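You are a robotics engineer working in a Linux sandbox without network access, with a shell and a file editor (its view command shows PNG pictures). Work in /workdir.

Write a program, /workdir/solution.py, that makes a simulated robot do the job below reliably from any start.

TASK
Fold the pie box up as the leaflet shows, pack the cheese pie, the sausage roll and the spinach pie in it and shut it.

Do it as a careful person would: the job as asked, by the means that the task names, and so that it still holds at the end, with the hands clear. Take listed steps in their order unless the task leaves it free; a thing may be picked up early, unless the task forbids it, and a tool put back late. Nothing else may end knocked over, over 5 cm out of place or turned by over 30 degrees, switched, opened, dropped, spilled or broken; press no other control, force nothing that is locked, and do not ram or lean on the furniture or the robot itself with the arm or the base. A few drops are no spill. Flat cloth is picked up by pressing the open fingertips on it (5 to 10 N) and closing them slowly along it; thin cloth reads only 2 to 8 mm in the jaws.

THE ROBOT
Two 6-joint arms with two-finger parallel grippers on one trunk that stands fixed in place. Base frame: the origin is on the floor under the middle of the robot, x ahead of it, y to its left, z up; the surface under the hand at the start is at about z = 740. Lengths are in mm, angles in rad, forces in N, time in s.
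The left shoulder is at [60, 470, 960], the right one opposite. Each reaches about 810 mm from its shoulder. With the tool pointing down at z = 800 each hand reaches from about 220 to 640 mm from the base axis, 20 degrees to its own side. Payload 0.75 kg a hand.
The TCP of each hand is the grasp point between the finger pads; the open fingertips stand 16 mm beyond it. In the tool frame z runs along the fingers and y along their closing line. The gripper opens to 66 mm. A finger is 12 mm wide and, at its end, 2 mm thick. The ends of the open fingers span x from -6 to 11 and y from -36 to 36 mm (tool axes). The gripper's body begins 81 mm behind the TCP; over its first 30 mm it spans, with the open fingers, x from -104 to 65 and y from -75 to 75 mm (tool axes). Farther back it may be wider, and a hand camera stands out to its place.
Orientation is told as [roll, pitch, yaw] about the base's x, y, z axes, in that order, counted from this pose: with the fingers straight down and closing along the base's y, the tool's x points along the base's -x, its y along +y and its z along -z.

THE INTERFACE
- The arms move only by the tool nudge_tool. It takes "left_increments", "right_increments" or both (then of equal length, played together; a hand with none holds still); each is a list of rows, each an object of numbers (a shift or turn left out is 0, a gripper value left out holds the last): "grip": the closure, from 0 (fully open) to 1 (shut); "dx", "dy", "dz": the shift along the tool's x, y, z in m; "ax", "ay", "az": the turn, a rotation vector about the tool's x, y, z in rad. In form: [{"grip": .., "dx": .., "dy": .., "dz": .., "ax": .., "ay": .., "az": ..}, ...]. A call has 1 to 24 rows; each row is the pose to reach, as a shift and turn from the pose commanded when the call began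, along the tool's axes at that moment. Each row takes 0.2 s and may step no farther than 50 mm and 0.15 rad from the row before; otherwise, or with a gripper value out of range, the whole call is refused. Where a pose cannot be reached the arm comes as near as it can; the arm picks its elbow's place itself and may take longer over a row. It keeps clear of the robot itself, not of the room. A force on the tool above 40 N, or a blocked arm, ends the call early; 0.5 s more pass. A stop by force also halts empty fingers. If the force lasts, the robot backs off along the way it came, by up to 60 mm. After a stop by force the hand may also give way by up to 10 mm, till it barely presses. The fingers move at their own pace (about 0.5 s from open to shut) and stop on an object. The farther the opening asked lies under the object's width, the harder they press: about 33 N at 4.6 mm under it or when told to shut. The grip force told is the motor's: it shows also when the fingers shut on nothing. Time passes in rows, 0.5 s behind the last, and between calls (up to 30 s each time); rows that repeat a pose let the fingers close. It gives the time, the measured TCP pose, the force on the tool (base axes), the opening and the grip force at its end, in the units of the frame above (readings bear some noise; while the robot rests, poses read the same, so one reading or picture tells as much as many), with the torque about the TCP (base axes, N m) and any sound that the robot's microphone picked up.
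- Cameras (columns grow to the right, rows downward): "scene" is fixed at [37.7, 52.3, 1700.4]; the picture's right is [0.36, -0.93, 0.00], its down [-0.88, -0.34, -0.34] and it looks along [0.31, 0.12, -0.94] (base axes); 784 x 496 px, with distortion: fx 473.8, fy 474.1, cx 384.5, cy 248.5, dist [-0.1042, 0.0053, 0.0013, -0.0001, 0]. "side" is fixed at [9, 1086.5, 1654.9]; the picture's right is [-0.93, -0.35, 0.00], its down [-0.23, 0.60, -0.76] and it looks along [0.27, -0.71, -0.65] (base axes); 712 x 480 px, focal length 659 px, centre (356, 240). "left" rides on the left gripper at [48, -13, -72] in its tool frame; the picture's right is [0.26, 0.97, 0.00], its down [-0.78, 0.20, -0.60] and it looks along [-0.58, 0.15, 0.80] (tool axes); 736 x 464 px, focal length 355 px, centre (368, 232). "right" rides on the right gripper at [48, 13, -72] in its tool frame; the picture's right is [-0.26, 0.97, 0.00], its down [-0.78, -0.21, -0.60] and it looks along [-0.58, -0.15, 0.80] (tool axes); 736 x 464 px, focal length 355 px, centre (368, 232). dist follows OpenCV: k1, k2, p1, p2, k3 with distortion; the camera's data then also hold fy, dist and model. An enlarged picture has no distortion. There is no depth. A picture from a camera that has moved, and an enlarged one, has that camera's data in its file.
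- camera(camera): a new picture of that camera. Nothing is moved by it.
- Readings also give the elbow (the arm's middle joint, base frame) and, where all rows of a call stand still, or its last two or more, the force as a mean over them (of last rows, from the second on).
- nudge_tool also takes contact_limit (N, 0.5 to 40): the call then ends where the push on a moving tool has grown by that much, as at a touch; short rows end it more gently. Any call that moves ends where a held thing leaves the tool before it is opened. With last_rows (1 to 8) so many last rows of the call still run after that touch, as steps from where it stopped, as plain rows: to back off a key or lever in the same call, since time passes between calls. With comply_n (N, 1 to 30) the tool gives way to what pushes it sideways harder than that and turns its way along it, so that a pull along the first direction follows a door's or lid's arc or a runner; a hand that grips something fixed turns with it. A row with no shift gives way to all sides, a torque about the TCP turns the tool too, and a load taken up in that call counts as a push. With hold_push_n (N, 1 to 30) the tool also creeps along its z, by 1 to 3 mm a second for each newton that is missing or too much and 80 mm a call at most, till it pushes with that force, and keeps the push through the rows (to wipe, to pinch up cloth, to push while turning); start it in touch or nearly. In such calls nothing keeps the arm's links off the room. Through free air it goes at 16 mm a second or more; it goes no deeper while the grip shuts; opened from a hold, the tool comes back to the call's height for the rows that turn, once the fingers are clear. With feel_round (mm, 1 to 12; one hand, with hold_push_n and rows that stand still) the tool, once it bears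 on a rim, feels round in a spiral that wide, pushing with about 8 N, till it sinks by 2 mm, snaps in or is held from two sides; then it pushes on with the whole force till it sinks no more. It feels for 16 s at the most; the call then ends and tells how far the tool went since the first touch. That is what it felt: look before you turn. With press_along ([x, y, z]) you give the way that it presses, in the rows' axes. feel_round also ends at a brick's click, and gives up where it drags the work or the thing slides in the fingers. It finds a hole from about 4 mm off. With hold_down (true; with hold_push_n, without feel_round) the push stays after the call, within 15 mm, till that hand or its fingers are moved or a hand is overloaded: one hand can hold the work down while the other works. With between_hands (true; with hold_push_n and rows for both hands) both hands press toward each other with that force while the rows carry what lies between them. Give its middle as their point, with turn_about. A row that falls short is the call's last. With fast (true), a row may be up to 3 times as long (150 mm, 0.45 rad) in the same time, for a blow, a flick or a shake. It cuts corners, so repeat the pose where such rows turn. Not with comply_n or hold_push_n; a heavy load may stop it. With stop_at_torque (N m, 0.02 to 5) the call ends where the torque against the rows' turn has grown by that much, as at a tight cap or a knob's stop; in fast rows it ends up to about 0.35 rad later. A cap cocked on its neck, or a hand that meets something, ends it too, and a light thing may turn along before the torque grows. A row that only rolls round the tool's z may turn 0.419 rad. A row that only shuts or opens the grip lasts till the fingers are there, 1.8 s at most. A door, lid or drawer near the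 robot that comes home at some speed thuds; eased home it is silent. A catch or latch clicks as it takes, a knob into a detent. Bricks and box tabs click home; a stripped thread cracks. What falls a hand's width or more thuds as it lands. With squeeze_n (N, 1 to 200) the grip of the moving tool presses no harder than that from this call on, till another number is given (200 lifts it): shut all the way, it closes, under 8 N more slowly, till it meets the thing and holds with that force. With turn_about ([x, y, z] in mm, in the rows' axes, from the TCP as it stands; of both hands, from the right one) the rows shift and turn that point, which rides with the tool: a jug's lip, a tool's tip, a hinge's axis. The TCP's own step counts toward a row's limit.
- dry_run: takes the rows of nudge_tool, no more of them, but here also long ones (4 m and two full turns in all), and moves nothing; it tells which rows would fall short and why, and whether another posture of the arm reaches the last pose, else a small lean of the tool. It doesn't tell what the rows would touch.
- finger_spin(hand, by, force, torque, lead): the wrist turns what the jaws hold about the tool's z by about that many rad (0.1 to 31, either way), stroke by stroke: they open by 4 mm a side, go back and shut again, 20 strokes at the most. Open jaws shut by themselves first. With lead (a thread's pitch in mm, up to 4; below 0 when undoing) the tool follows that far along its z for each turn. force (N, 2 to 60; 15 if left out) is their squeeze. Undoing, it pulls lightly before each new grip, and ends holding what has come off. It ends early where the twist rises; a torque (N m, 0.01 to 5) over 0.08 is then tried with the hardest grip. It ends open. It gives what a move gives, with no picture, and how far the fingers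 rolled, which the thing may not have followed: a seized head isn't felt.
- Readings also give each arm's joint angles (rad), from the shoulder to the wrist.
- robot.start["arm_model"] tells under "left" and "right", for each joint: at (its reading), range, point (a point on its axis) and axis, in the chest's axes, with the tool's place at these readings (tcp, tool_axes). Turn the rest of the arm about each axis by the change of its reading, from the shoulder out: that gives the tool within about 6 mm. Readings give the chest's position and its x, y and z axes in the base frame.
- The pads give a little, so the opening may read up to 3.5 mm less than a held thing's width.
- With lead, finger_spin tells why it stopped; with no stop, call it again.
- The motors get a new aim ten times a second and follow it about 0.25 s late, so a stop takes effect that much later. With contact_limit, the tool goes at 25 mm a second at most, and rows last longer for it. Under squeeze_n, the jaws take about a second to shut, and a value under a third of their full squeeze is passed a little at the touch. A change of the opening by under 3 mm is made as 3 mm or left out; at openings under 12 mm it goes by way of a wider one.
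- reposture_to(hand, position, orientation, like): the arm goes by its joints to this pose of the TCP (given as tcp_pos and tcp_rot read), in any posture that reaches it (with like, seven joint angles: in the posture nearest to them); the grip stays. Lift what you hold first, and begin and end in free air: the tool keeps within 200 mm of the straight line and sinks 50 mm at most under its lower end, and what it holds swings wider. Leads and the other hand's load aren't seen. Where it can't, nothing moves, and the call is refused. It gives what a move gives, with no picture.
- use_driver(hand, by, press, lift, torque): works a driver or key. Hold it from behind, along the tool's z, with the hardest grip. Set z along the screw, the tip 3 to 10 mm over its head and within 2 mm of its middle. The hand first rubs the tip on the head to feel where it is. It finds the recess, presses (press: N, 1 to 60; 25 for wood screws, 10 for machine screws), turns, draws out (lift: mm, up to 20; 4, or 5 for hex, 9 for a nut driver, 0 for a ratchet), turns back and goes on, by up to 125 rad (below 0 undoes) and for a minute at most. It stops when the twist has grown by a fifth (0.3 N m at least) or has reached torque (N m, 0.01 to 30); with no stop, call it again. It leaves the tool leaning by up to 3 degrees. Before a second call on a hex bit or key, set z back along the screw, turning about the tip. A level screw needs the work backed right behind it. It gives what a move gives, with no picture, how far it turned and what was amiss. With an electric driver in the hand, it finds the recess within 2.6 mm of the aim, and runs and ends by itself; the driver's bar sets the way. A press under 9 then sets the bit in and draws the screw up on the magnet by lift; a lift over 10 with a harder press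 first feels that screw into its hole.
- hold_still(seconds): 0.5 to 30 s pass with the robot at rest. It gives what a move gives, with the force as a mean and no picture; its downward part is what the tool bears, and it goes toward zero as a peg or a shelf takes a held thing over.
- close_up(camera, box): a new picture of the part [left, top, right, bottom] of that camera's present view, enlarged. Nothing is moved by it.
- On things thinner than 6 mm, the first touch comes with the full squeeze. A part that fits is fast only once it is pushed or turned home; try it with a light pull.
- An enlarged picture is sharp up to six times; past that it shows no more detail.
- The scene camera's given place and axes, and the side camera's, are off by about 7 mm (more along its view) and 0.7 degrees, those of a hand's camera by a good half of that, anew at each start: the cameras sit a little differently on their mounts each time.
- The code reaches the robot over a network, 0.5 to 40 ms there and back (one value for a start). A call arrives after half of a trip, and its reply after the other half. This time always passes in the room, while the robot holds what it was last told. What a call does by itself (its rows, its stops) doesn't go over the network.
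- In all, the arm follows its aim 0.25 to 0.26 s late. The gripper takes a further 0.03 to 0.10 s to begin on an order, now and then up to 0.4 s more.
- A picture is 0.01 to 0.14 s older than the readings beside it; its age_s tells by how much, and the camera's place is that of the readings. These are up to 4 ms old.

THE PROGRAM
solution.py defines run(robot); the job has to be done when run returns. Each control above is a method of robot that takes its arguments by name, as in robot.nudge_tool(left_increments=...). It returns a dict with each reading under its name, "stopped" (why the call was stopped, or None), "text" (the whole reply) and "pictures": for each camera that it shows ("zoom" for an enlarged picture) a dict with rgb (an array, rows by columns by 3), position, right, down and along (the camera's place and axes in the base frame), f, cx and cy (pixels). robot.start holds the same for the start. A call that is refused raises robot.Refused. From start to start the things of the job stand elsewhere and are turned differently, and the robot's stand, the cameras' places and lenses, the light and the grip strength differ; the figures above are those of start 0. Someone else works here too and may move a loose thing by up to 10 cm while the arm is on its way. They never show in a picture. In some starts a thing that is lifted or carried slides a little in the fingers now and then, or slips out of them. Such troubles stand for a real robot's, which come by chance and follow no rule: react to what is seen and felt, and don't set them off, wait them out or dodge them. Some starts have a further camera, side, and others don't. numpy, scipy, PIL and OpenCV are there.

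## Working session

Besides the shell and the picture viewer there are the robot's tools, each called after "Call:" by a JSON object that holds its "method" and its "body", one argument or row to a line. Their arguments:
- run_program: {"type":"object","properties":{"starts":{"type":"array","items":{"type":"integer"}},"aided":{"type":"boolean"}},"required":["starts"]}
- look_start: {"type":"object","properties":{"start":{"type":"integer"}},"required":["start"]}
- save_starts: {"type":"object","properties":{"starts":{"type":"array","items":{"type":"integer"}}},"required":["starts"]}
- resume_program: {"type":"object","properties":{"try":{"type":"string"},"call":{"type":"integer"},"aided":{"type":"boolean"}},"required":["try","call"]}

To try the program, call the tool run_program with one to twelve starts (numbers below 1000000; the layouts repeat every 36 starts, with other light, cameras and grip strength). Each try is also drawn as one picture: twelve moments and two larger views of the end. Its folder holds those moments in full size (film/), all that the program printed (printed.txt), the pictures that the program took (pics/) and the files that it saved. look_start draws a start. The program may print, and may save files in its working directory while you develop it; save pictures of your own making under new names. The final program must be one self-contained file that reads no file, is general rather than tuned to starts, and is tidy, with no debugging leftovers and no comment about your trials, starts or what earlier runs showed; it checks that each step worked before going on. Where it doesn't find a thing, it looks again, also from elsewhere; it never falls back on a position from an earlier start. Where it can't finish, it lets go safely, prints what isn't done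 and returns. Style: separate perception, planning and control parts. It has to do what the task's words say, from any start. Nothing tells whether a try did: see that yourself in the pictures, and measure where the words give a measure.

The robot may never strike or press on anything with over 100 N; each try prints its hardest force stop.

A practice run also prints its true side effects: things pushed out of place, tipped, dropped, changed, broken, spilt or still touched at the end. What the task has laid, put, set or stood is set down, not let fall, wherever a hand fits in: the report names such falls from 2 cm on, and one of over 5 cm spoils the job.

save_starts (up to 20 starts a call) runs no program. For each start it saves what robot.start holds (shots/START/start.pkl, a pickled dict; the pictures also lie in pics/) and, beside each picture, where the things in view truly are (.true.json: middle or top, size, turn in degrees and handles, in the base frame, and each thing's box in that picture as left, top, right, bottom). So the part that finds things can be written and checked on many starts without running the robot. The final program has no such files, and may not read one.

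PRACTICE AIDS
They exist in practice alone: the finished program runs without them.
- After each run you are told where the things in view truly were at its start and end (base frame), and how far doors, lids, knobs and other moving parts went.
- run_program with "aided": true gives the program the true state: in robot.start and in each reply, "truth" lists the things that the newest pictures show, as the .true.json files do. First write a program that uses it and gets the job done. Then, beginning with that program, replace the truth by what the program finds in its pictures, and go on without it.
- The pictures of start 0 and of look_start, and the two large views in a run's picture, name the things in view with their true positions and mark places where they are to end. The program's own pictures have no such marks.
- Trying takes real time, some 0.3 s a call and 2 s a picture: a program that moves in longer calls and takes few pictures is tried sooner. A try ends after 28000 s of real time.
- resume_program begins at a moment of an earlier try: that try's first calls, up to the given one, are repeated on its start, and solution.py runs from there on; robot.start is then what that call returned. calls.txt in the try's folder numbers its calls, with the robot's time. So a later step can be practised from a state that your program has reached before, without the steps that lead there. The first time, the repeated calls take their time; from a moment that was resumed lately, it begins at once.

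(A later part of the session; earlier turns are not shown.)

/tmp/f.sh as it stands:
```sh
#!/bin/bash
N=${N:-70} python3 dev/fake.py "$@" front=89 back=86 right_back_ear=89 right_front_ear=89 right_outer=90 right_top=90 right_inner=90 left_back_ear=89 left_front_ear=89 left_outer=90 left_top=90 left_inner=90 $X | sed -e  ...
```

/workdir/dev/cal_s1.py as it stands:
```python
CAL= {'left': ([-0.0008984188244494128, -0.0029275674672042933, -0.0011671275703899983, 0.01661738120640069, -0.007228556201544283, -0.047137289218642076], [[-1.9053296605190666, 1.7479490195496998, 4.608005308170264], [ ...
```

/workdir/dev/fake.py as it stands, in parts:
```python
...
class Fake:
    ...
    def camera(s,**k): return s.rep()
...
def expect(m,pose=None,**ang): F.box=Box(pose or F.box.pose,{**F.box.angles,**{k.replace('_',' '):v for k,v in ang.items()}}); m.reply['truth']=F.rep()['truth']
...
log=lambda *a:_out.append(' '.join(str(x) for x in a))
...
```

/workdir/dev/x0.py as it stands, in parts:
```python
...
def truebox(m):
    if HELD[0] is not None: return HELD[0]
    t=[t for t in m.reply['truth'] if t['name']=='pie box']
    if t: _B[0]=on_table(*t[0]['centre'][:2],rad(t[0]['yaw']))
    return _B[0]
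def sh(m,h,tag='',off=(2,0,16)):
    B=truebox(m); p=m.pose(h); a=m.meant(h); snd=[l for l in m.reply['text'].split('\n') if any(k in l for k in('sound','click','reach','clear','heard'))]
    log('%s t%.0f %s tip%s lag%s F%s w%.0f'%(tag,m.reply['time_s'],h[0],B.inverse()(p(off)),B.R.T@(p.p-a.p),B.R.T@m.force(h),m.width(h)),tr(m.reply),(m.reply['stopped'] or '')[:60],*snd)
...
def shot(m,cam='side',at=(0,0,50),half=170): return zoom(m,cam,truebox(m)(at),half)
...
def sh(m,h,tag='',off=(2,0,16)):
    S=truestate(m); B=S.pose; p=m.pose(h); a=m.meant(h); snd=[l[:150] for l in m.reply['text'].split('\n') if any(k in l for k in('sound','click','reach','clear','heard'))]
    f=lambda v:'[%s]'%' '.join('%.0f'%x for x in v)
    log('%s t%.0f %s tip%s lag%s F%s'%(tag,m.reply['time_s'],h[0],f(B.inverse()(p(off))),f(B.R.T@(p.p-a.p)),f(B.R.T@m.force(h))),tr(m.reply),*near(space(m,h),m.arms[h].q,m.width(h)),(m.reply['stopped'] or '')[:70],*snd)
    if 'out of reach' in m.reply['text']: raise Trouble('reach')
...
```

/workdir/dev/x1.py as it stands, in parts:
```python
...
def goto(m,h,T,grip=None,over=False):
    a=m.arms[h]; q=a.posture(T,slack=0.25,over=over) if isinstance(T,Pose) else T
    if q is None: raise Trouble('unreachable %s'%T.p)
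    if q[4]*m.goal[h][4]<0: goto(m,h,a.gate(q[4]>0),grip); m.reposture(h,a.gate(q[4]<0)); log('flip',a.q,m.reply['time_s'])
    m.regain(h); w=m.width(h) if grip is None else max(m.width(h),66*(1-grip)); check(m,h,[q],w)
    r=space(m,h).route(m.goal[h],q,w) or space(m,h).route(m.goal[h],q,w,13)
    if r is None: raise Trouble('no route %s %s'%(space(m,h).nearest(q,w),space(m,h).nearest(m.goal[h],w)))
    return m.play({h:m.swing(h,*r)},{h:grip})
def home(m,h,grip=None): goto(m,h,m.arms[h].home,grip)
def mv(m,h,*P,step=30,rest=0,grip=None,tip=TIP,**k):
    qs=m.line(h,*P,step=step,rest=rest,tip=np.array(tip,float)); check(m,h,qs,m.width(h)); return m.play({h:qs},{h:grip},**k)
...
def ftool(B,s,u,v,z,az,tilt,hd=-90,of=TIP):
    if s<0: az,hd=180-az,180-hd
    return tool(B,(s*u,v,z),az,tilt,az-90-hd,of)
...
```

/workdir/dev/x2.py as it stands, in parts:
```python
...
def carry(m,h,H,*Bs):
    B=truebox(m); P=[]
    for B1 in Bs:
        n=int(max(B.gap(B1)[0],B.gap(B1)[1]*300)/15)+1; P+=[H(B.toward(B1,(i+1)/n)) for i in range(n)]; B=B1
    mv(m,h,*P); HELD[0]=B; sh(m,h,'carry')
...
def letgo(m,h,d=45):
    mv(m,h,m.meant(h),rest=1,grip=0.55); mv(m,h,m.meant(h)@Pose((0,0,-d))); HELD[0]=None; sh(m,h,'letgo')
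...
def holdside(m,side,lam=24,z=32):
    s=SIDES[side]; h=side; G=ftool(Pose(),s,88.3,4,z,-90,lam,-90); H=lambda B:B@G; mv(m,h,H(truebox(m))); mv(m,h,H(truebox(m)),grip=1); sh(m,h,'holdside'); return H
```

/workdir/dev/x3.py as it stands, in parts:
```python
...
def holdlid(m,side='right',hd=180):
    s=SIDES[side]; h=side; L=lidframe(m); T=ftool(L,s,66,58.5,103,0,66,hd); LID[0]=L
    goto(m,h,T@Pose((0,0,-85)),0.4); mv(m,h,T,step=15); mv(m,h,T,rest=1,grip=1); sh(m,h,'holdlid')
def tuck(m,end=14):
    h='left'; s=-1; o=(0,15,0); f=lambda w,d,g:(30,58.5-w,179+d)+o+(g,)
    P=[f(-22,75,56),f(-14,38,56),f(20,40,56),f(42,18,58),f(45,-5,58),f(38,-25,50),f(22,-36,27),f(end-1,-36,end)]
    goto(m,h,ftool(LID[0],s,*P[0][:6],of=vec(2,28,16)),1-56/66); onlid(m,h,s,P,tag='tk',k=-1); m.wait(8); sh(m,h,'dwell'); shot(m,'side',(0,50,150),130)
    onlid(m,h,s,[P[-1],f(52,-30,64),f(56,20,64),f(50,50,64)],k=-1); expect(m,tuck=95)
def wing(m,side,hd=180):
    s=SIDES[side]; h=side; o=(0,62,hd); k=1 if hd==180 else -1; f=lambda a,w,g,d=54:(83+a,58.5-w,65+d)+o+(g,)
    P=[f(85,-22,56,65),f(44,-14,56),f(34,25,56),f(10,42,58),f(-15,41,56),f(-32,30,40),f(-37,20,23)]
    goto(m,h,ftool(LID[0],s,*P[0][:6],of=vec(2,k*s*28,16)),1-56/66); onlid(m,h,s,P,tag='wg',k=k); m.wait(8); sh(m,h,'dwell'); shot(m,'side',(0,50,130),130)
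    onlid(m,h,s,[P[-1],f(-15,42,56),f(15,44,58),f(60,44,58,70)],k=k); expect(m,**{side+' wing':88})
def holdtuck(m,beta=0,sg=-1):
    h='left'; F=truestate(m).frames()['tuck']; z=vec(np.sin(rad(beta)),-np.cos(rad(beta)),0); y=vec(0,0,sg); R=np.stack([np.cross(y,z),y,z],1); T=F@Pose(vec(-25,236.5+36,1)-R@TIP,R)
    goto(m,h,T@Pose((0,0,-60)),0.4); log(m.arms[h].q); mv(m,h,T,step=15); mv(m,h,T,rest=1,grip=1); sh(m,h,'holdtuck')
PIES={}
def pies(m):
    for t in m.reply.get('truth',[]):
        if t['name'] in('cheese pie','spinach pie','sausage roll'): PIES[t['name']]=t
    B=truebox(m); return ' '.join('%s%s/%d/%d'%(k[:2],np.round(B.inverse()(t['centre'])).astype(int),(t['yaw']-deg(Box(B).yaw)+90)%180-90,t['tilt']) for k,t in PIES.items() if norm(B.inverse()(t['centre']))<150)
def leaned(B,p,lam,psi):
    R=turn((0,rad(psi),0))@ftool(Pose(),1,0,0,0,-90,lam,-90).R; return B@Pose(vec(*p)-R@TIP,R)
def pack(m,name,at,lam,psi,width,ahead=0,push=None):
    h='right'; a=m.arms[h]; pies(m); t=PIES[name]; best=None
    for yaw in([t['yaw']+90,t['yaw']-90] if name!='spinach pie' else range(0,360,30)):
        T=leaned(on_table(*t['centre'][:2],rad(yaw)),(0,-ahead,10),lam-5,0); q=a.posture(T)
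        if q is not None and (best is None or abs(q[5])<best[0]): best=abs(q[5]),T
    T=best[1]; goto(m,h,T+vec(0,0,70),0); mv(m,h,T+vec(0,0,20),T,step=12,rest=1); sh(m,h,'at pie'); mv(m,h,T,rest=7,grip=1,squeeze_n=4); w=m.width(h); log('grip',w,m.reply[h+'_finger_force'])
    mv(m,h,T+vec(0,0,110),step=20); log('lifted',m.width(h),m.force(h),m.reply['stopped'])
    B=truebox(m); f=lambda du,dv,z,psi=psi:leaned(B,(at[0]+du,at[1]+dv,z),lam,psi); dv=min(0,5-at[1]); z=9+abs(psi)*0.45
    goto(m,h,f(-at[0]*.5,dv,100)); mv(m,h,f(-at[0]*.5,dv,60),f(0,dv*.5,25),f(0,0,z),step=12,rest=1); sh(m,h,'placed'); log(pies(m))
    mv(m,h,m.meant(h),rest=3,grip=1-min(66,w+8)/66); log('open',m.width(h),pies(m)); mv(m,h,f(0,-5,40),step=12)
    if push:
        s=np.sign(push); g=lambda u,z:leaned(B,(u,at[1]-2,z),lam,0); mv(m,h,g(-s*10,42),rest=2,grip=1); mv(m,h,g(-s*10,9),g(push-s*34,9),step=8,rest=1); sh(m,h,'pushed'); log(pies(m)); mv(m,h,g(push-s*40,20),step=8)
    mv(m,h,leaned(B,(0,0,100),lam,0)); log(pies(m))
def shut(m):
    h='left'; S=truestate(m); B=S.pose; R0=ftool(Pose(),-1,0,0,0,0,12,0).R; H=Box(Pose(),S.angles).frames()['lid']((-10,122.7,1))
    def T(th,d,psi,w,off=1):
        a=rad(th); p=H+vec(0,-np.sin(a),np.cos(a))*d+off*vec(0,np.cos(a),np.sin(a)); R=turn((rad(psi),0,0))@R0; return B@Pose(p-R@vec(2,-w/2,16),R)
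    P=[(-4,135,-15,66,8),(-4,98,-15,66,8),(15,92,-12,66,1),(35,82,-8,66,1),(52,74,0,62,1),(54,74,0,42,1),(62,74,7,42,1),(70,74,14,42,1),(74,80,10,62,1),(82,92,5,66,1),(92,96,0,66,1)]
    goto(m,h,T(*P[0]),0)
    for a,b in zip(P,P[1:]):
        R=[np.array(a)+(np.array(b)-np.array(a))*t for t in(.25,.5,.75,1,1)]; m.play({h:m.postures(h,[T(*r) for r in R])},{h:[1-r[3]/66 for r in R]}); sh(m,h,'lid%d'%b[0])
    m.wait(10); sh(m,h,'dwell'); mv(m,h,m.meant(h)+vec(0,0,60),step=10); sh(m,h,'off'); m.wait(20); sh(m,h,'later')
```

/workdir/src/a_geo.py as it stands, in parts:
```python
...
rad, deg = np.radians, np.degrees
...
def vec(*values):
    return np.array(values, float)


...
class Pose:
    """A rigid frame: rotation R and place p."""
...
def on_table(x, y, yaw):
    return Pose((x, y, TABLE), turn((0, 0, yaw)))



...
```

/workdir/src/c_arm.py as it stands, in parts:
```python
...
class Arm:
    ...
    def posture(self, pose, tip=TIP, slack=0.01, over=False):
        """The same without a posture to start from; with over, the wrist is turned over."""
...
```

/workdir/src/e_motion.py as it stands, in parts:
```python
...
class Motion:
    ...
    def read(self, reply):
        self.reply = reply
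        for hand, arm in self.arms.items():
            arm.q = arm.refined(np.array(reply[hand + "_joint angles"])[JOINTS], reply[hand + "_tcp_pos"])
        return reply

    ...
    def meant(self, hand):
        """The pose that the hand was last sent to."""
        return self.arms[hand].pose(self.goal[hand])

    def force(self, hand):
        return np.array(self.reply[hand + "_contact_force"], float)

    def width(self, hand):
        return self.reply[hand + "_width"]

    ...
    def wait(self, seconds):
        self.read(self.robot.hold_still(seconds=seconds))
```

```bash
cd /workdir; awk '$2>511 && $2<519' runs/058_start1/calls.txt
python3 - <<'E'
s=open('dev/x3.py').read()
a=s.index("def pack("); b=s.index("def shut(")
s=s[:a]+'''def pack(m,name,at,lam,psi,z,ahead=0):
    h='right'; a=m.arms[h]; pies(m); t=PIES[name]; best=None
    for yaw in([t['yaw']+90,t['yaw']-90] if name!='spinach pie' else range(0,360,30)):
        T=leaned(on_table(*t['centre'][:2],rad(yaw)),(0,-ahead,11),lam-3,psi*0.3); q=a.posture(T)
        if q is not None and (best is None or abs(q[5])<best[0]): best=abs(q[5]),T
    T=best[1]; goto(m,h,T+vec(0,0,70),0); mv(m,h,T+vec(0,0,20),T,step=12,rest=1); mv(m,h,T,rest=7,grip=1,squeeze_n=4); w=m.width(h); log('grip',w,m.reply[h+'_finger_force'])
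    mv(m,h,T+vec(0,0,100),step=20); log('lifted',m.width(h),m.force(h),m.reply['stopped'])
    B=truebox(m); f=lambda ku,dv,z,k=1:leaned(B,(at[0]*ku,at[1]+dv,z),lam,psi*k); dv=min(0,8-at[1])
    goto(m,h,f(.5,dv,100,.5)); mv(m,h,f(.6,dv,60,.8),f(.85,dv*.5,z+10),f(1,0,z),step=12,rest=1); sh(m,h,'placed'); log(pies(m))
    mv(m,h,m.meant(h),rest=3,grip=1-min(66,w+12)/66); log('open',m.width(h),pies(m)); mv(m,h,m.meant(h)@Pose((0,0,-25)),f(.5,dv,100,.5),step=15); log(pies(m))
'''+s[b:]
open('dev/x3.py','w').write(s)
E
cat > dev/e23.py <<'E'
MUTE.update('LFE RFE LBE RBE LO RO LT RT LI RI FW'.split())
def go(m):
    pack(m,'cheese pie',(-50,22),27,20,19); pack(m,'spinach pie',(52,26),27,-20,19); pack(m,'sausage roll',(1,-5),14,0,19,ahead=9); home(m,'right'); m.robot.camera(camera='scene'); m.wait(.5); log(pies(m)); shot(m,'scene',(0,0,20),90)
    goto(m,'left',ftool(truebox(m),-1,88,-20,110,-90,16,-90),0.6); H=holdside(m,'left',16,45); B=on_table(385,150,rad(-86)); carry(m,'left',H,on_table(370,135,rad(-35)),B); expect(m,B); letgo(m,'left',70); m.robot.camera(camera='scene'); m.wait(.5); log(pies(m)); log('LID')
    holdlid(m); tuck(m); wing(m,'left'); holdtuck(m); letgo(m,'right',80); wing(m,'right'); letgo(m,'left',70); home(m,'right'); m.robot.camera(camera='scene'); m.wait(.5); log('SHUT'); shut(m); home(m,'left'); m.robot.camera(camera='scene'); m.wait(1); sh(m,'left'); shot(m,'side',(0,0,40),110)
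E
./mk dev/cal_s1.py dev/x1.py dev/x2.py dev/x3.py dev/e23.py; N=200 /tmp/f.sh 329 103 -3 | grep -v '^\(    near\|tk\|wg\|\[\|dwell\|$\)'
```

```text
274 515.4 s nudge_tool
275 515.4 s camera
276 516.5 s hold_still
277 518.8 s nudge_tool
grip 0.0 0
lifted 0.0 [0. 0. 0.] None
placed t17 r tip[-52 22 12] front/rail:-5 
open 12.000000000000004 
grip 0.0 0
lifted 0.0 [0. 0. 0.] None
placed t38 r tip[52 24 11] front/rail:-4 
open 12.000000000000004 
grip 0.0 0
lifted 0.0 [0. 0. 0.] None
placed t59 r tip[-3 -8 7] front/-knuckle:5 
open 12.000000000000004 
holdside t73 l tip[-89 9 39] left_front_ear/-finger:0 left_back_ear/-finger:0 left_outer/-finger:0 left_top/+finger:0 left_inner/+finger:0 
carry t80 l tip[-88 6 46] left_front_ear/+finger:2 left_back_ear/-finger:-1 left_outer/-finger:-1 left_top/-finger:-1 left_inner/+finger:0 
letgo t82 l tip[-86 -15 116] 
LID
holdlid t89 r tip[65 64 95] lid/-finger:0 right_wing/-knuckle:0 
holdtuck t157 l tip[-24 36 175] LW=88 TK=95 tuck/+finger:-1 
letgo t159 r tip[141 68 141] LW=88 TK=95 
letgo t181 l tip[-26 -36 179] LW=88 RW=88 TK=95 
SHUT
lid-4 t195 l tip[-10 43 163] LW=88 RW=88 TK=95 lid/-finger:4 tuck/+finger:0 
lid15 t196 l tip[-10 6 164] LW=88 RW=88 TK=95 tuck/-finger:0 
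lid35 t198 l tip[-10 -17 140] LW=88 RW=88 TK=95 tuck/-finger:0 
lid52 t199 l tip[-10 -27 114] LW=88 RW=88 TK=95 tuck/-knuckle:-9 
lid54 t201 l tip[-10 -15 106] LW=88 RW=88 TK=95 tuck/-knuckle:-6 
lid62 t202 l tip[-10 -24 101] LW=88 RW=88 TK=95 tuck/-knuckle:-5 
lid70 t204 l tip[-10 -28 89] LW=88 RW=88 TK=95 tuck/rail:5 
lid74 t205 l tip[-11 -47 85] LW=88 RW=88 TK=95 tuck/rail:1 
lid82 t207 l tip[-13 -64 70] LW=88 RW=88 TK=95 
lid92 t208 l tip[-10 -65 60] LW=88 RW=88 TK=95 tuck/rail:1 
off t220 l tip[-9 -63 128] LW=88 RW=88 TK=95 
later t240 l tip[-9 -63 128] LW=88 RW=88 TK=95 
 t245 l tip[-305 -38 274] LW=88 RW=88 TK=95 
```

```bash
cd /workdir && ls && wc -l src/*.py dev/*.py
```

```text
__pycache__
dev
lg
mk
parts.py
pics
rec.pkl
runs
shots
show.py
solution.py
src
start0
t.py
   140 src/a_geo.py
    88 src/b_box.py
   116 src/c_arm.py
   128 src/d_space.py
   159 src/e_motion.py
    58 dev/cal1.py
    39 dev/cal2.py
    20 dev/cal3.py
     1 dev/cal_s1.py
    39 dev/dp.py
    15 dev/e1.py
    10 dev/e10.py
     9 dev/e11.py
     3 dev/e12.py
    15 dev/e13.py
    10 dev/e14.py
    11 dev/e15.py
     5 dev/e16.py
     2 dev/e17.py
     8 dev/e18.py
     4 dev/e19.py
    10 dev/e2.py
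     4 dev/e20.py
     7 dev/e21.py
     7 dev/e22.py
     5 dev/e23.py
    44 dev/e3.py
     9 dev/e4.py
    13 dev/e5.py
    18 dev/e6.py
     8 dev/e7.py
    13 dev/e8.py
    13 dev/e9.py
    48 dev/fake.py
    21 dev/kin.py
    83 dev/lib0.py
    16 dev/mont.py
     2 dev/off.py
    11 dev/sil.py
    26 dev/stiff.py
    23 dev/stiff2.py
    13 dev/stiff3.py
    28 dev/vis.py
   139 dev/x0.py
   155 dev/x1.py
    67 dev/x2.py
    49 dev/x3.py
  1712 total
```

```bash
cd /workdir && cat src/a_geo.py src/b_box.py src/c_arm.py
```

```text
from copy import copy
from functools import lru_cache

import cv2
import numpy as np
from scipy.ndimage import map_coordinates
from scipy.optimize import least_squares
from scipy.sparse.csgraph import dijkstra
from scipy.spatial.transform import Rotation

rad, deg = np.radians, np.degrees

TABLE = 740.0
UP = np.array([0.0, 0.0, 1.0])
HANDS = ("left", "right")
FINGERS_DOWN = np.diag([-1.0, 1.0, -1.0])


def vec(*values):
    return np.array(values, float)


def norm(v):
    return float(np.linalg.norm(v))


def unit(v):
    return np.asarray(v, float) / norm(v)


def cross_matrix(v):
    return np.array([[0.0, -v[2], v[1]], [v[2], 0.0, -v[0]], [-v[1], v[0], 0.0]])


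def turn(v):
    """The rotation matrix of a rotation vector."""
    return cv2.Rodrigues(np.asarray(v, float))[0]


def turn_vector(R):
    return Rotation.from_matrix(R).as_rotvec()


def nearest_rotation(M):
    U, _, V = np.linalg.svd(M)
    return U @ V


def wrap(angle):
    return (angle + np.pi) % (2 * np.pi) - np.pi


class Pose:
    """A rigid frame: rotation R and place p."""

    def __init__(self, p=(0, 0, 0), R=None):
        self.p = np.array(p, float)
        self.R = np.eye(3) if R is None else R

    def __call__(self, points):
        return np.asarray(points, float) @ self.R.T + self.p

    def __matmul__(self, other):
        return Pose(self(other.p), self.R @ other.R)

    def __add__(self, shift):
        return Pose(self.p + shift, self.R)

    def inverse(self):
        return Pose(-self.R.T @ self.p, self.R.T)

    def toward(self, other, share):
        w = turn_vector(other.R @ self.R.T)
        return Pose(self.p + share * (other.p - self.p), turn(share * w) @ self.R)

    def gap(self, other):
        return norm(other.p - self.p), norm(turn_vector(other.R @ self.R.T))


def small_pose(x):
    return Pose(x[:3], turn(x[3:]))


def on_table(x, y, yaw):
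    return Pose((x, y, TABLE), turn((0, 0, yaw)))



class Solid:
    """A convex solid: its bounding planes (outward normals and offsets) and points along its edges."""

    PLANES = 12

    def __init__(self, normals, offsets, points):
        index = np.minimum(np.arange(self.PLANES), len(offsets) - 1)
        lengths = np.linalg.norm(np.array(normals, float), axis=1)
        self.normals, self.offsets = (np.array(normals) / lengths[:, None])[index], (offsets / lengths)[index]
        self.points = np.array(points, float)

    def placed(self, pose):
        solid = copy(self)
        solid.normals = self.normals @ pose.R.T
        solid.offsets, solid.points = self.offsets + solid.normals @ pose.p, pose(self.points)
        return solid


def frustum(lower, upper, spacing=20):
    """The solid between two level rectangles, each given as (x0, x1, y0, y1, z)."""
    slope = (np.array(upper[:4], float) - lower[:4]) / (upper[4] - lower[4])
    normals, offsets = [-UP, UP], [-lower[4], upper[4]]
    for i, (axis, sign) in enumerate(((0, -1), (0, 1), (1, -1), (1, 1))):
        normals.append(sign * (np.eye(3)[axis] - slope[i] * UP))
        offsets.append(sign * (lower[i] - slope[i] * lower[4]))
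    ends = [np.array([(x0, y0, z), (x1, y0, z), (x1, y1, z), (x0, y1, z)], float) for x0, x1, y0, y1, z in (lower, upper)]
    edges = [(a, b) for end in ends for a, b in zip(end, np.roll(end, 1, 0))] + list(zip(*ends))
    points = [np.linspace(a, b, 2 + int(norm(b - a) / spacing)) for a, b in edges]
    return Solid(normals, offsets, np.unique(np.vstack(points), axis=0))


def block(x0, x1, y0, y1, z0, z1, spacing=20):
    return frustum((x0, x1, y0, y1, z0), (x0, x1, y0, y1, z1), spacing)


class Solids:
    """Named solids, stacked so that all their distances from others are found at once."""

    def __init__(self, solids):
        self.names = list(solids)
        self.normals = np.vstack([s.normals for s in solids.values()]).astype(np.float32)
        self.offsets = np.concatenate([s.offsets for s in solids.values()]).astype(np.float32)
        self.points = np.vstack([s.points for s in solids.values()]).astype(np.float32)
        self.starts = np.cumsum([0] + [len(s.points) for s in solids.values()])[:-1]

    def reach(self, other):
        outside = (self.normals @ other.points.T - self.offsets[:, None]).reshape(len(self.names), Solid.PLANES, -1)
        return np.minimum.reduceat(outside.max(1), other.starts, axis=1)

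    def gaps(self, other):
        """The distance of each solid here from each solid there, on the low side; below zero where they overlap."""
        return np.minimum(self.reach(other), other.reach(self).T)


class Panel:
    """One panel of the blank: its outline on the flat blank and the crease by which it hangs on its parent.

    On the blank, u runs along the box's long side to its right and v toward the lid.
    """

    def __init__(self, parent, outward, hinge, outline):
        self.parent, self.hinge = parent, hinge
        self.outward = vec(*outward, 0)
        self.axis = np.cross(self.outward, UP)
        self.pivot = self.outward * hinge + UP
        corners = np.array(outline, float)
        if cv2.contourArea(corners.astype(np.float32), oriented=True) < 0:
            corners = corners[::-1]
        self.corners = np.c_[corners, np.ones(len(corners))]
        rim, normals = [], []
        for a, b in zip(self.corners, np.roll(self.corners, -1, 0)):
            count = max(1, round(norm(b - a) / 4))
            rim += [a + (b - a) * (i + 0.5) / count for i in range(count)]
            normals += [np.cross(unit(b - a), UP)] * count
        self.rim, self.normals = np.array(rim), np.array(normals)
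        hull = cv2.approxPolyDP(cv2.convexHull(corners.astype(np.float32)), 2.0, True)[:, 0].astype(float)
        sides = [np.cross(unit(np.r_[b - a, 0]), UP) for a, b in zip(hull, np.roll(hull, -1, 0))]
        self.solid = Solid([UP, -UP] + sides, [2, 0] + [n[:2] @ a for n, a in zip(sides, hull)], self.rim[::2])

    def folded(self, angle):
        R = turn(self.axis * angle)
        return Pose(self.pivot - R @ self.pivot, R)


def mirrored(half):
    return half + [(-u, v) for u, v in half[::-1]]


def blank_panels():
    ear = [(88.5, 60.2), (139, 60.3), (143, 64.8), (143, 105), (118, 119), (88.5, 121)]
    wing = [(83, 124.3), (91.7, 125.8), (101.3, 130), (111.7, 137.6), (120, 146.3), (128, 156.3), (138.1, 172),
            (138.1, 212.4), (83, 232)]
    notch = [(4, -112.3), (8.7, -116.2), (11, -122.7)]
    panels = {
        "floor": Panel(None, (0, 1), 0, mirrored([(90.7, -58.5), (90.7, 58.5)])),
        "front": Panel("floor", (0, -1), 58.5, mirrored(notch + [(88.5, -122.7), (88.5, -58.5)])),
        "back": Panel("floor", (0, 1), 58.5, mirrored([(88.5, 58.5), (88.5, 122.7)])),
        "lid": Panel("back", (0, 1), 122.7, mirrored([(83, 122.7), (83, 236.5)])),
        "tuck": Panel("lid", (0, 1), 236.5, mirrored([(78.6, 236.5), (78.6, 273), (76.4, 282.5), (71, 289.2),
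                                                     (65, 293.3), (56.5, 294.8)])),
    }
    for name, s in SIDES.items():
        def add(part, parent, hinge, outline):
            panels[name + " " + part] = Panel(parent, (s, 0), hinge, [(s * u, v) for u, v in outline])

        add("front ear", "front", 88.5, [(u, -v) for u, v in ear])
        add("back ear", "back", 88.5, ear)
        add("outer", "floor", 90.7, [(90.7, -59.4), (154.8, -59.4), (154.8, 59.4), (90.7, 59.4)])
        add("top", name + " outer", 154.8, [(154.8, -56.3), (159.6, -56.3), (159.6, 56.3), (154.8, 56.3)])
        tab = [(222.3, 53.3), (222.3, 43), (224, 41), (224, 21), (222.3, 19)]
        add("inner", name + " top", 159.6, [(159.6, 56.3)] + tab + [(u, -v) for u, v in tab[::-1]] + [(159.6, -56.3)])
        add("wing", "lid", 83, wing)
    return panels


SIDES = {"left": -1, "right": 1}
PANELS = blank_panels()


class Box:
    """The state of the box: where its floor lies and how far each crease is folded, in degrees."""

    def __init__(self, pose, angles=None):
        self.pose = pose
        self.angles = {**dict.fromkeys(PANELS, 0.0), **(angles or {})}

    @property
    def yaw(self):
        return np.arctan2(self.pose.R[1, 0], self.pose.R[0, 0])

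    def but(self, angles):
        return Box(self.pose, {**self.angles, **angles})

    def frames(self):
        """For each panel, the pose that takes points of the flat blank to where they are now."""
        frames = {None: self.pose}
        for name, panel in PANELS.items():
            frames[name] = frames[panel.parent] @ panel.folded(rad(self.angles[name]))
        del frames[None]
        return frames

JOINTS = [0, 1, 3, 4, 5, 6]
WRIST = 200.0
TIP = vec(2, 0, 16)
COMPLIANCE = 0.001 / vec(76, 265, 227, 57, 100, 12)
SAG = vec(0, -2.2, -3.2, -0.6, -1, 0), vec(0, 32, 37.5, 90, 42, 103)
FRICTION = vec(3.3, 1.8, 6.8, 2.4, 2.9, 5), vec(0, 15.5, 0, 0, 0, 0)


class Arm:
    """Kinematics of one arm. Joint angles are readings, poses are where the tool truly is."""

    def __init__(self, name, start):
        model = start["arm_model"][name]
        chest = Pose(start["chest position"], nearest_rotation(np.array(start["chest axes"]).T))
        self.name = name
        self.zero = np.array(model["at"])[JOINTS]
        self.limits = np.array(model["range"])[JOINTS]
        self.points = chest(np.array(model["point"])[JOINTS])
        self.axes = np.array([chest.R @ unit(a) for a in np.array(model["axis"])[JOINTS]])
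        self.tool = chest @ Pose(model["tcp"], nearest_rotation(np.array(model["tool_axes"]).T))
        self.shoulder = self.points[1]
        self.side = np.sign(self.shoulder[1])
        self.offsets = np.zeros(6)
        self.stand = Pose()
        self.mount = Pose()
        self.q = self.zero.copy()
        self.home = self.posture(Pose((330, self.side * 450, 1030), FINGERS_DOWN))

    def gate(self, over):
        """The posture, high up, from which the wrist is turned over or back."""
        return np.r_[self.home[:3], -1.2 * self.side, -0.3 if over else 0.3, 0.6 * self.side]

    def chain(self, q):
        """The nominal tool pose with the joints' axes and points."""
        R, t = np.eye(3), np.zeros(3)
        axes, points = np.empty((6, 3)), np.empty((6, 3))
        for i in range(6):
            axes[i], points[i] = R @ self.axes[i], R @ self.points[i] + t
            R = R @ turn(self.axes[i] * (q[i] - self.zero[i]))
            t = points[i] - R @ self.points[i]
        return Pose(t, R) @ self.tool, axes, points

    def nominal(self, q):
        return self.chain(q)[0]

    def pose(self, q=None):
        return self.stand @ self.nominal((self.q if q is None else q) + self.offsets)

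    def refined(self, q, place):
        """The coarse joint readings made to agree with the finer reading of the tool's place."""
        pose, axes, points = self.chain(q)
        J = np.cross(axes, pose.p - points).T
        return q + J.T @ np.linalg.solve(J @ J.T + 3000 * np.eye(3), place - pose.p)

    def loaded(self, q, force, tip=TIP):
        """The posture to aim at so that the tip, held back at q, pushes with that force."""
        pose, axes, points = self.chain(q)
        return q + COMPLIANCE * (np.cross(axes, pose(tip) - points) @ force)

    def lag(self, q, way):
        """How far the joints come to rest from their command, by weight and by friction against the way they went."""
        pose, axes, points = self.chain(q)
        lever = np.zeros(6)
        for place, weight, joints in ((points[2], 0.3, 2), (points[4], 0.3, 3), (pose((-15, 0, -110)), 1.0, 6)):
            lever[:joints] -= weight * np.cross(axes, place - points)[:joints, 2] / 1000
        return (SAG[0] + SAG[1] * lever - way * (FRICTION[0] + FRICTION[1] * np.abs(lever))) / 1000

    def comfort(self, q):
        """The joints' limits, less stretched postures and those near which the wrist would turn over."""
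        low, high = self.limits.T + vec(0.06, -0.06)[:, None]
        low[2] = 0.55
        if q[4] > 0:
            low[3], high[3], low[4] = -2.3, 2.3, 0.25
        else:
            high[4] = -0.25
        return low, high

    def solve(self, pose, seed, tip=TIP, slack=0.01):
        """Joint readings that bring the tip to its place in the pose, or None.

        Joint limits and stretched or singular postures are kept off; for that the tool may turn by slack.
        """
        goal = self.stand.inverse() @ pose
        low, high = self.comfort(seed) + self.offsets
        place, q = goal(tip), np.clip(seed + self.offsets, low, high)
        for _ in range(40):
            now, axes, points = self.chain(q)
            error = np.r_[place - now(tip), 20 * turn_vector(goal.R @ now.R.T)]
            J = np.vstack([np.cross(axes, now(tip) - points).T, 20 * axes.T])
            free = np.ones(6, bool)
            for _ in range(3):
                step = np.linalg.solve((J * free).T @ (J * free) + 0.3 * np.eye(6), (J * free).T @ error)
                free &= ~((q <= low) & (step < 0) | (q >= high) & (step > 0))
            if np.abs(step).max() < 2e-4:
                break
            q = np.clip(q + step * min(1.0, 0.4 / np.abs(step).max()), low, high)
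        return q - self.offsets if norm(error[:3]) < 1.5 and norm(error[3:]) < 20 * slack else None

    def posture(self, pose, tip=TIP, slack=0.01, over=False):
        """The same without a posture to start from; with over, the wrist is turned over."""
        wrist = pose.p - WRIST * pose.R[:, 2] - self.shoulder
        if norm(wrist) > 600 + 200 * slack:
            return None
        q = vec(np.arctan2(wrist[1], wrist[0]) * self.axes[0, 2], 0.3, 1.5, 0, 1.2, 0)
        if over:
            q[3:5] = -2.2 * self.side, -1.2
        now = self.nominal(q)
        tilted = turn(np.cross(now.R[:, 2], pose.R[:, 2])) @ now.R
        roll = turn_vector(tilted.T @ pose.R)[2] * np.sign(self.axes[5] @ self.tool.R[:, 2])
        for guess in [roll] + [roll - np.sign(roll) * 2 * np.pi] * int(abs(roll) > 2):
            q[5] = guess
            found = self.solve(pose, q, tip, slack)
            if found is not None:
                return found
        return None
```

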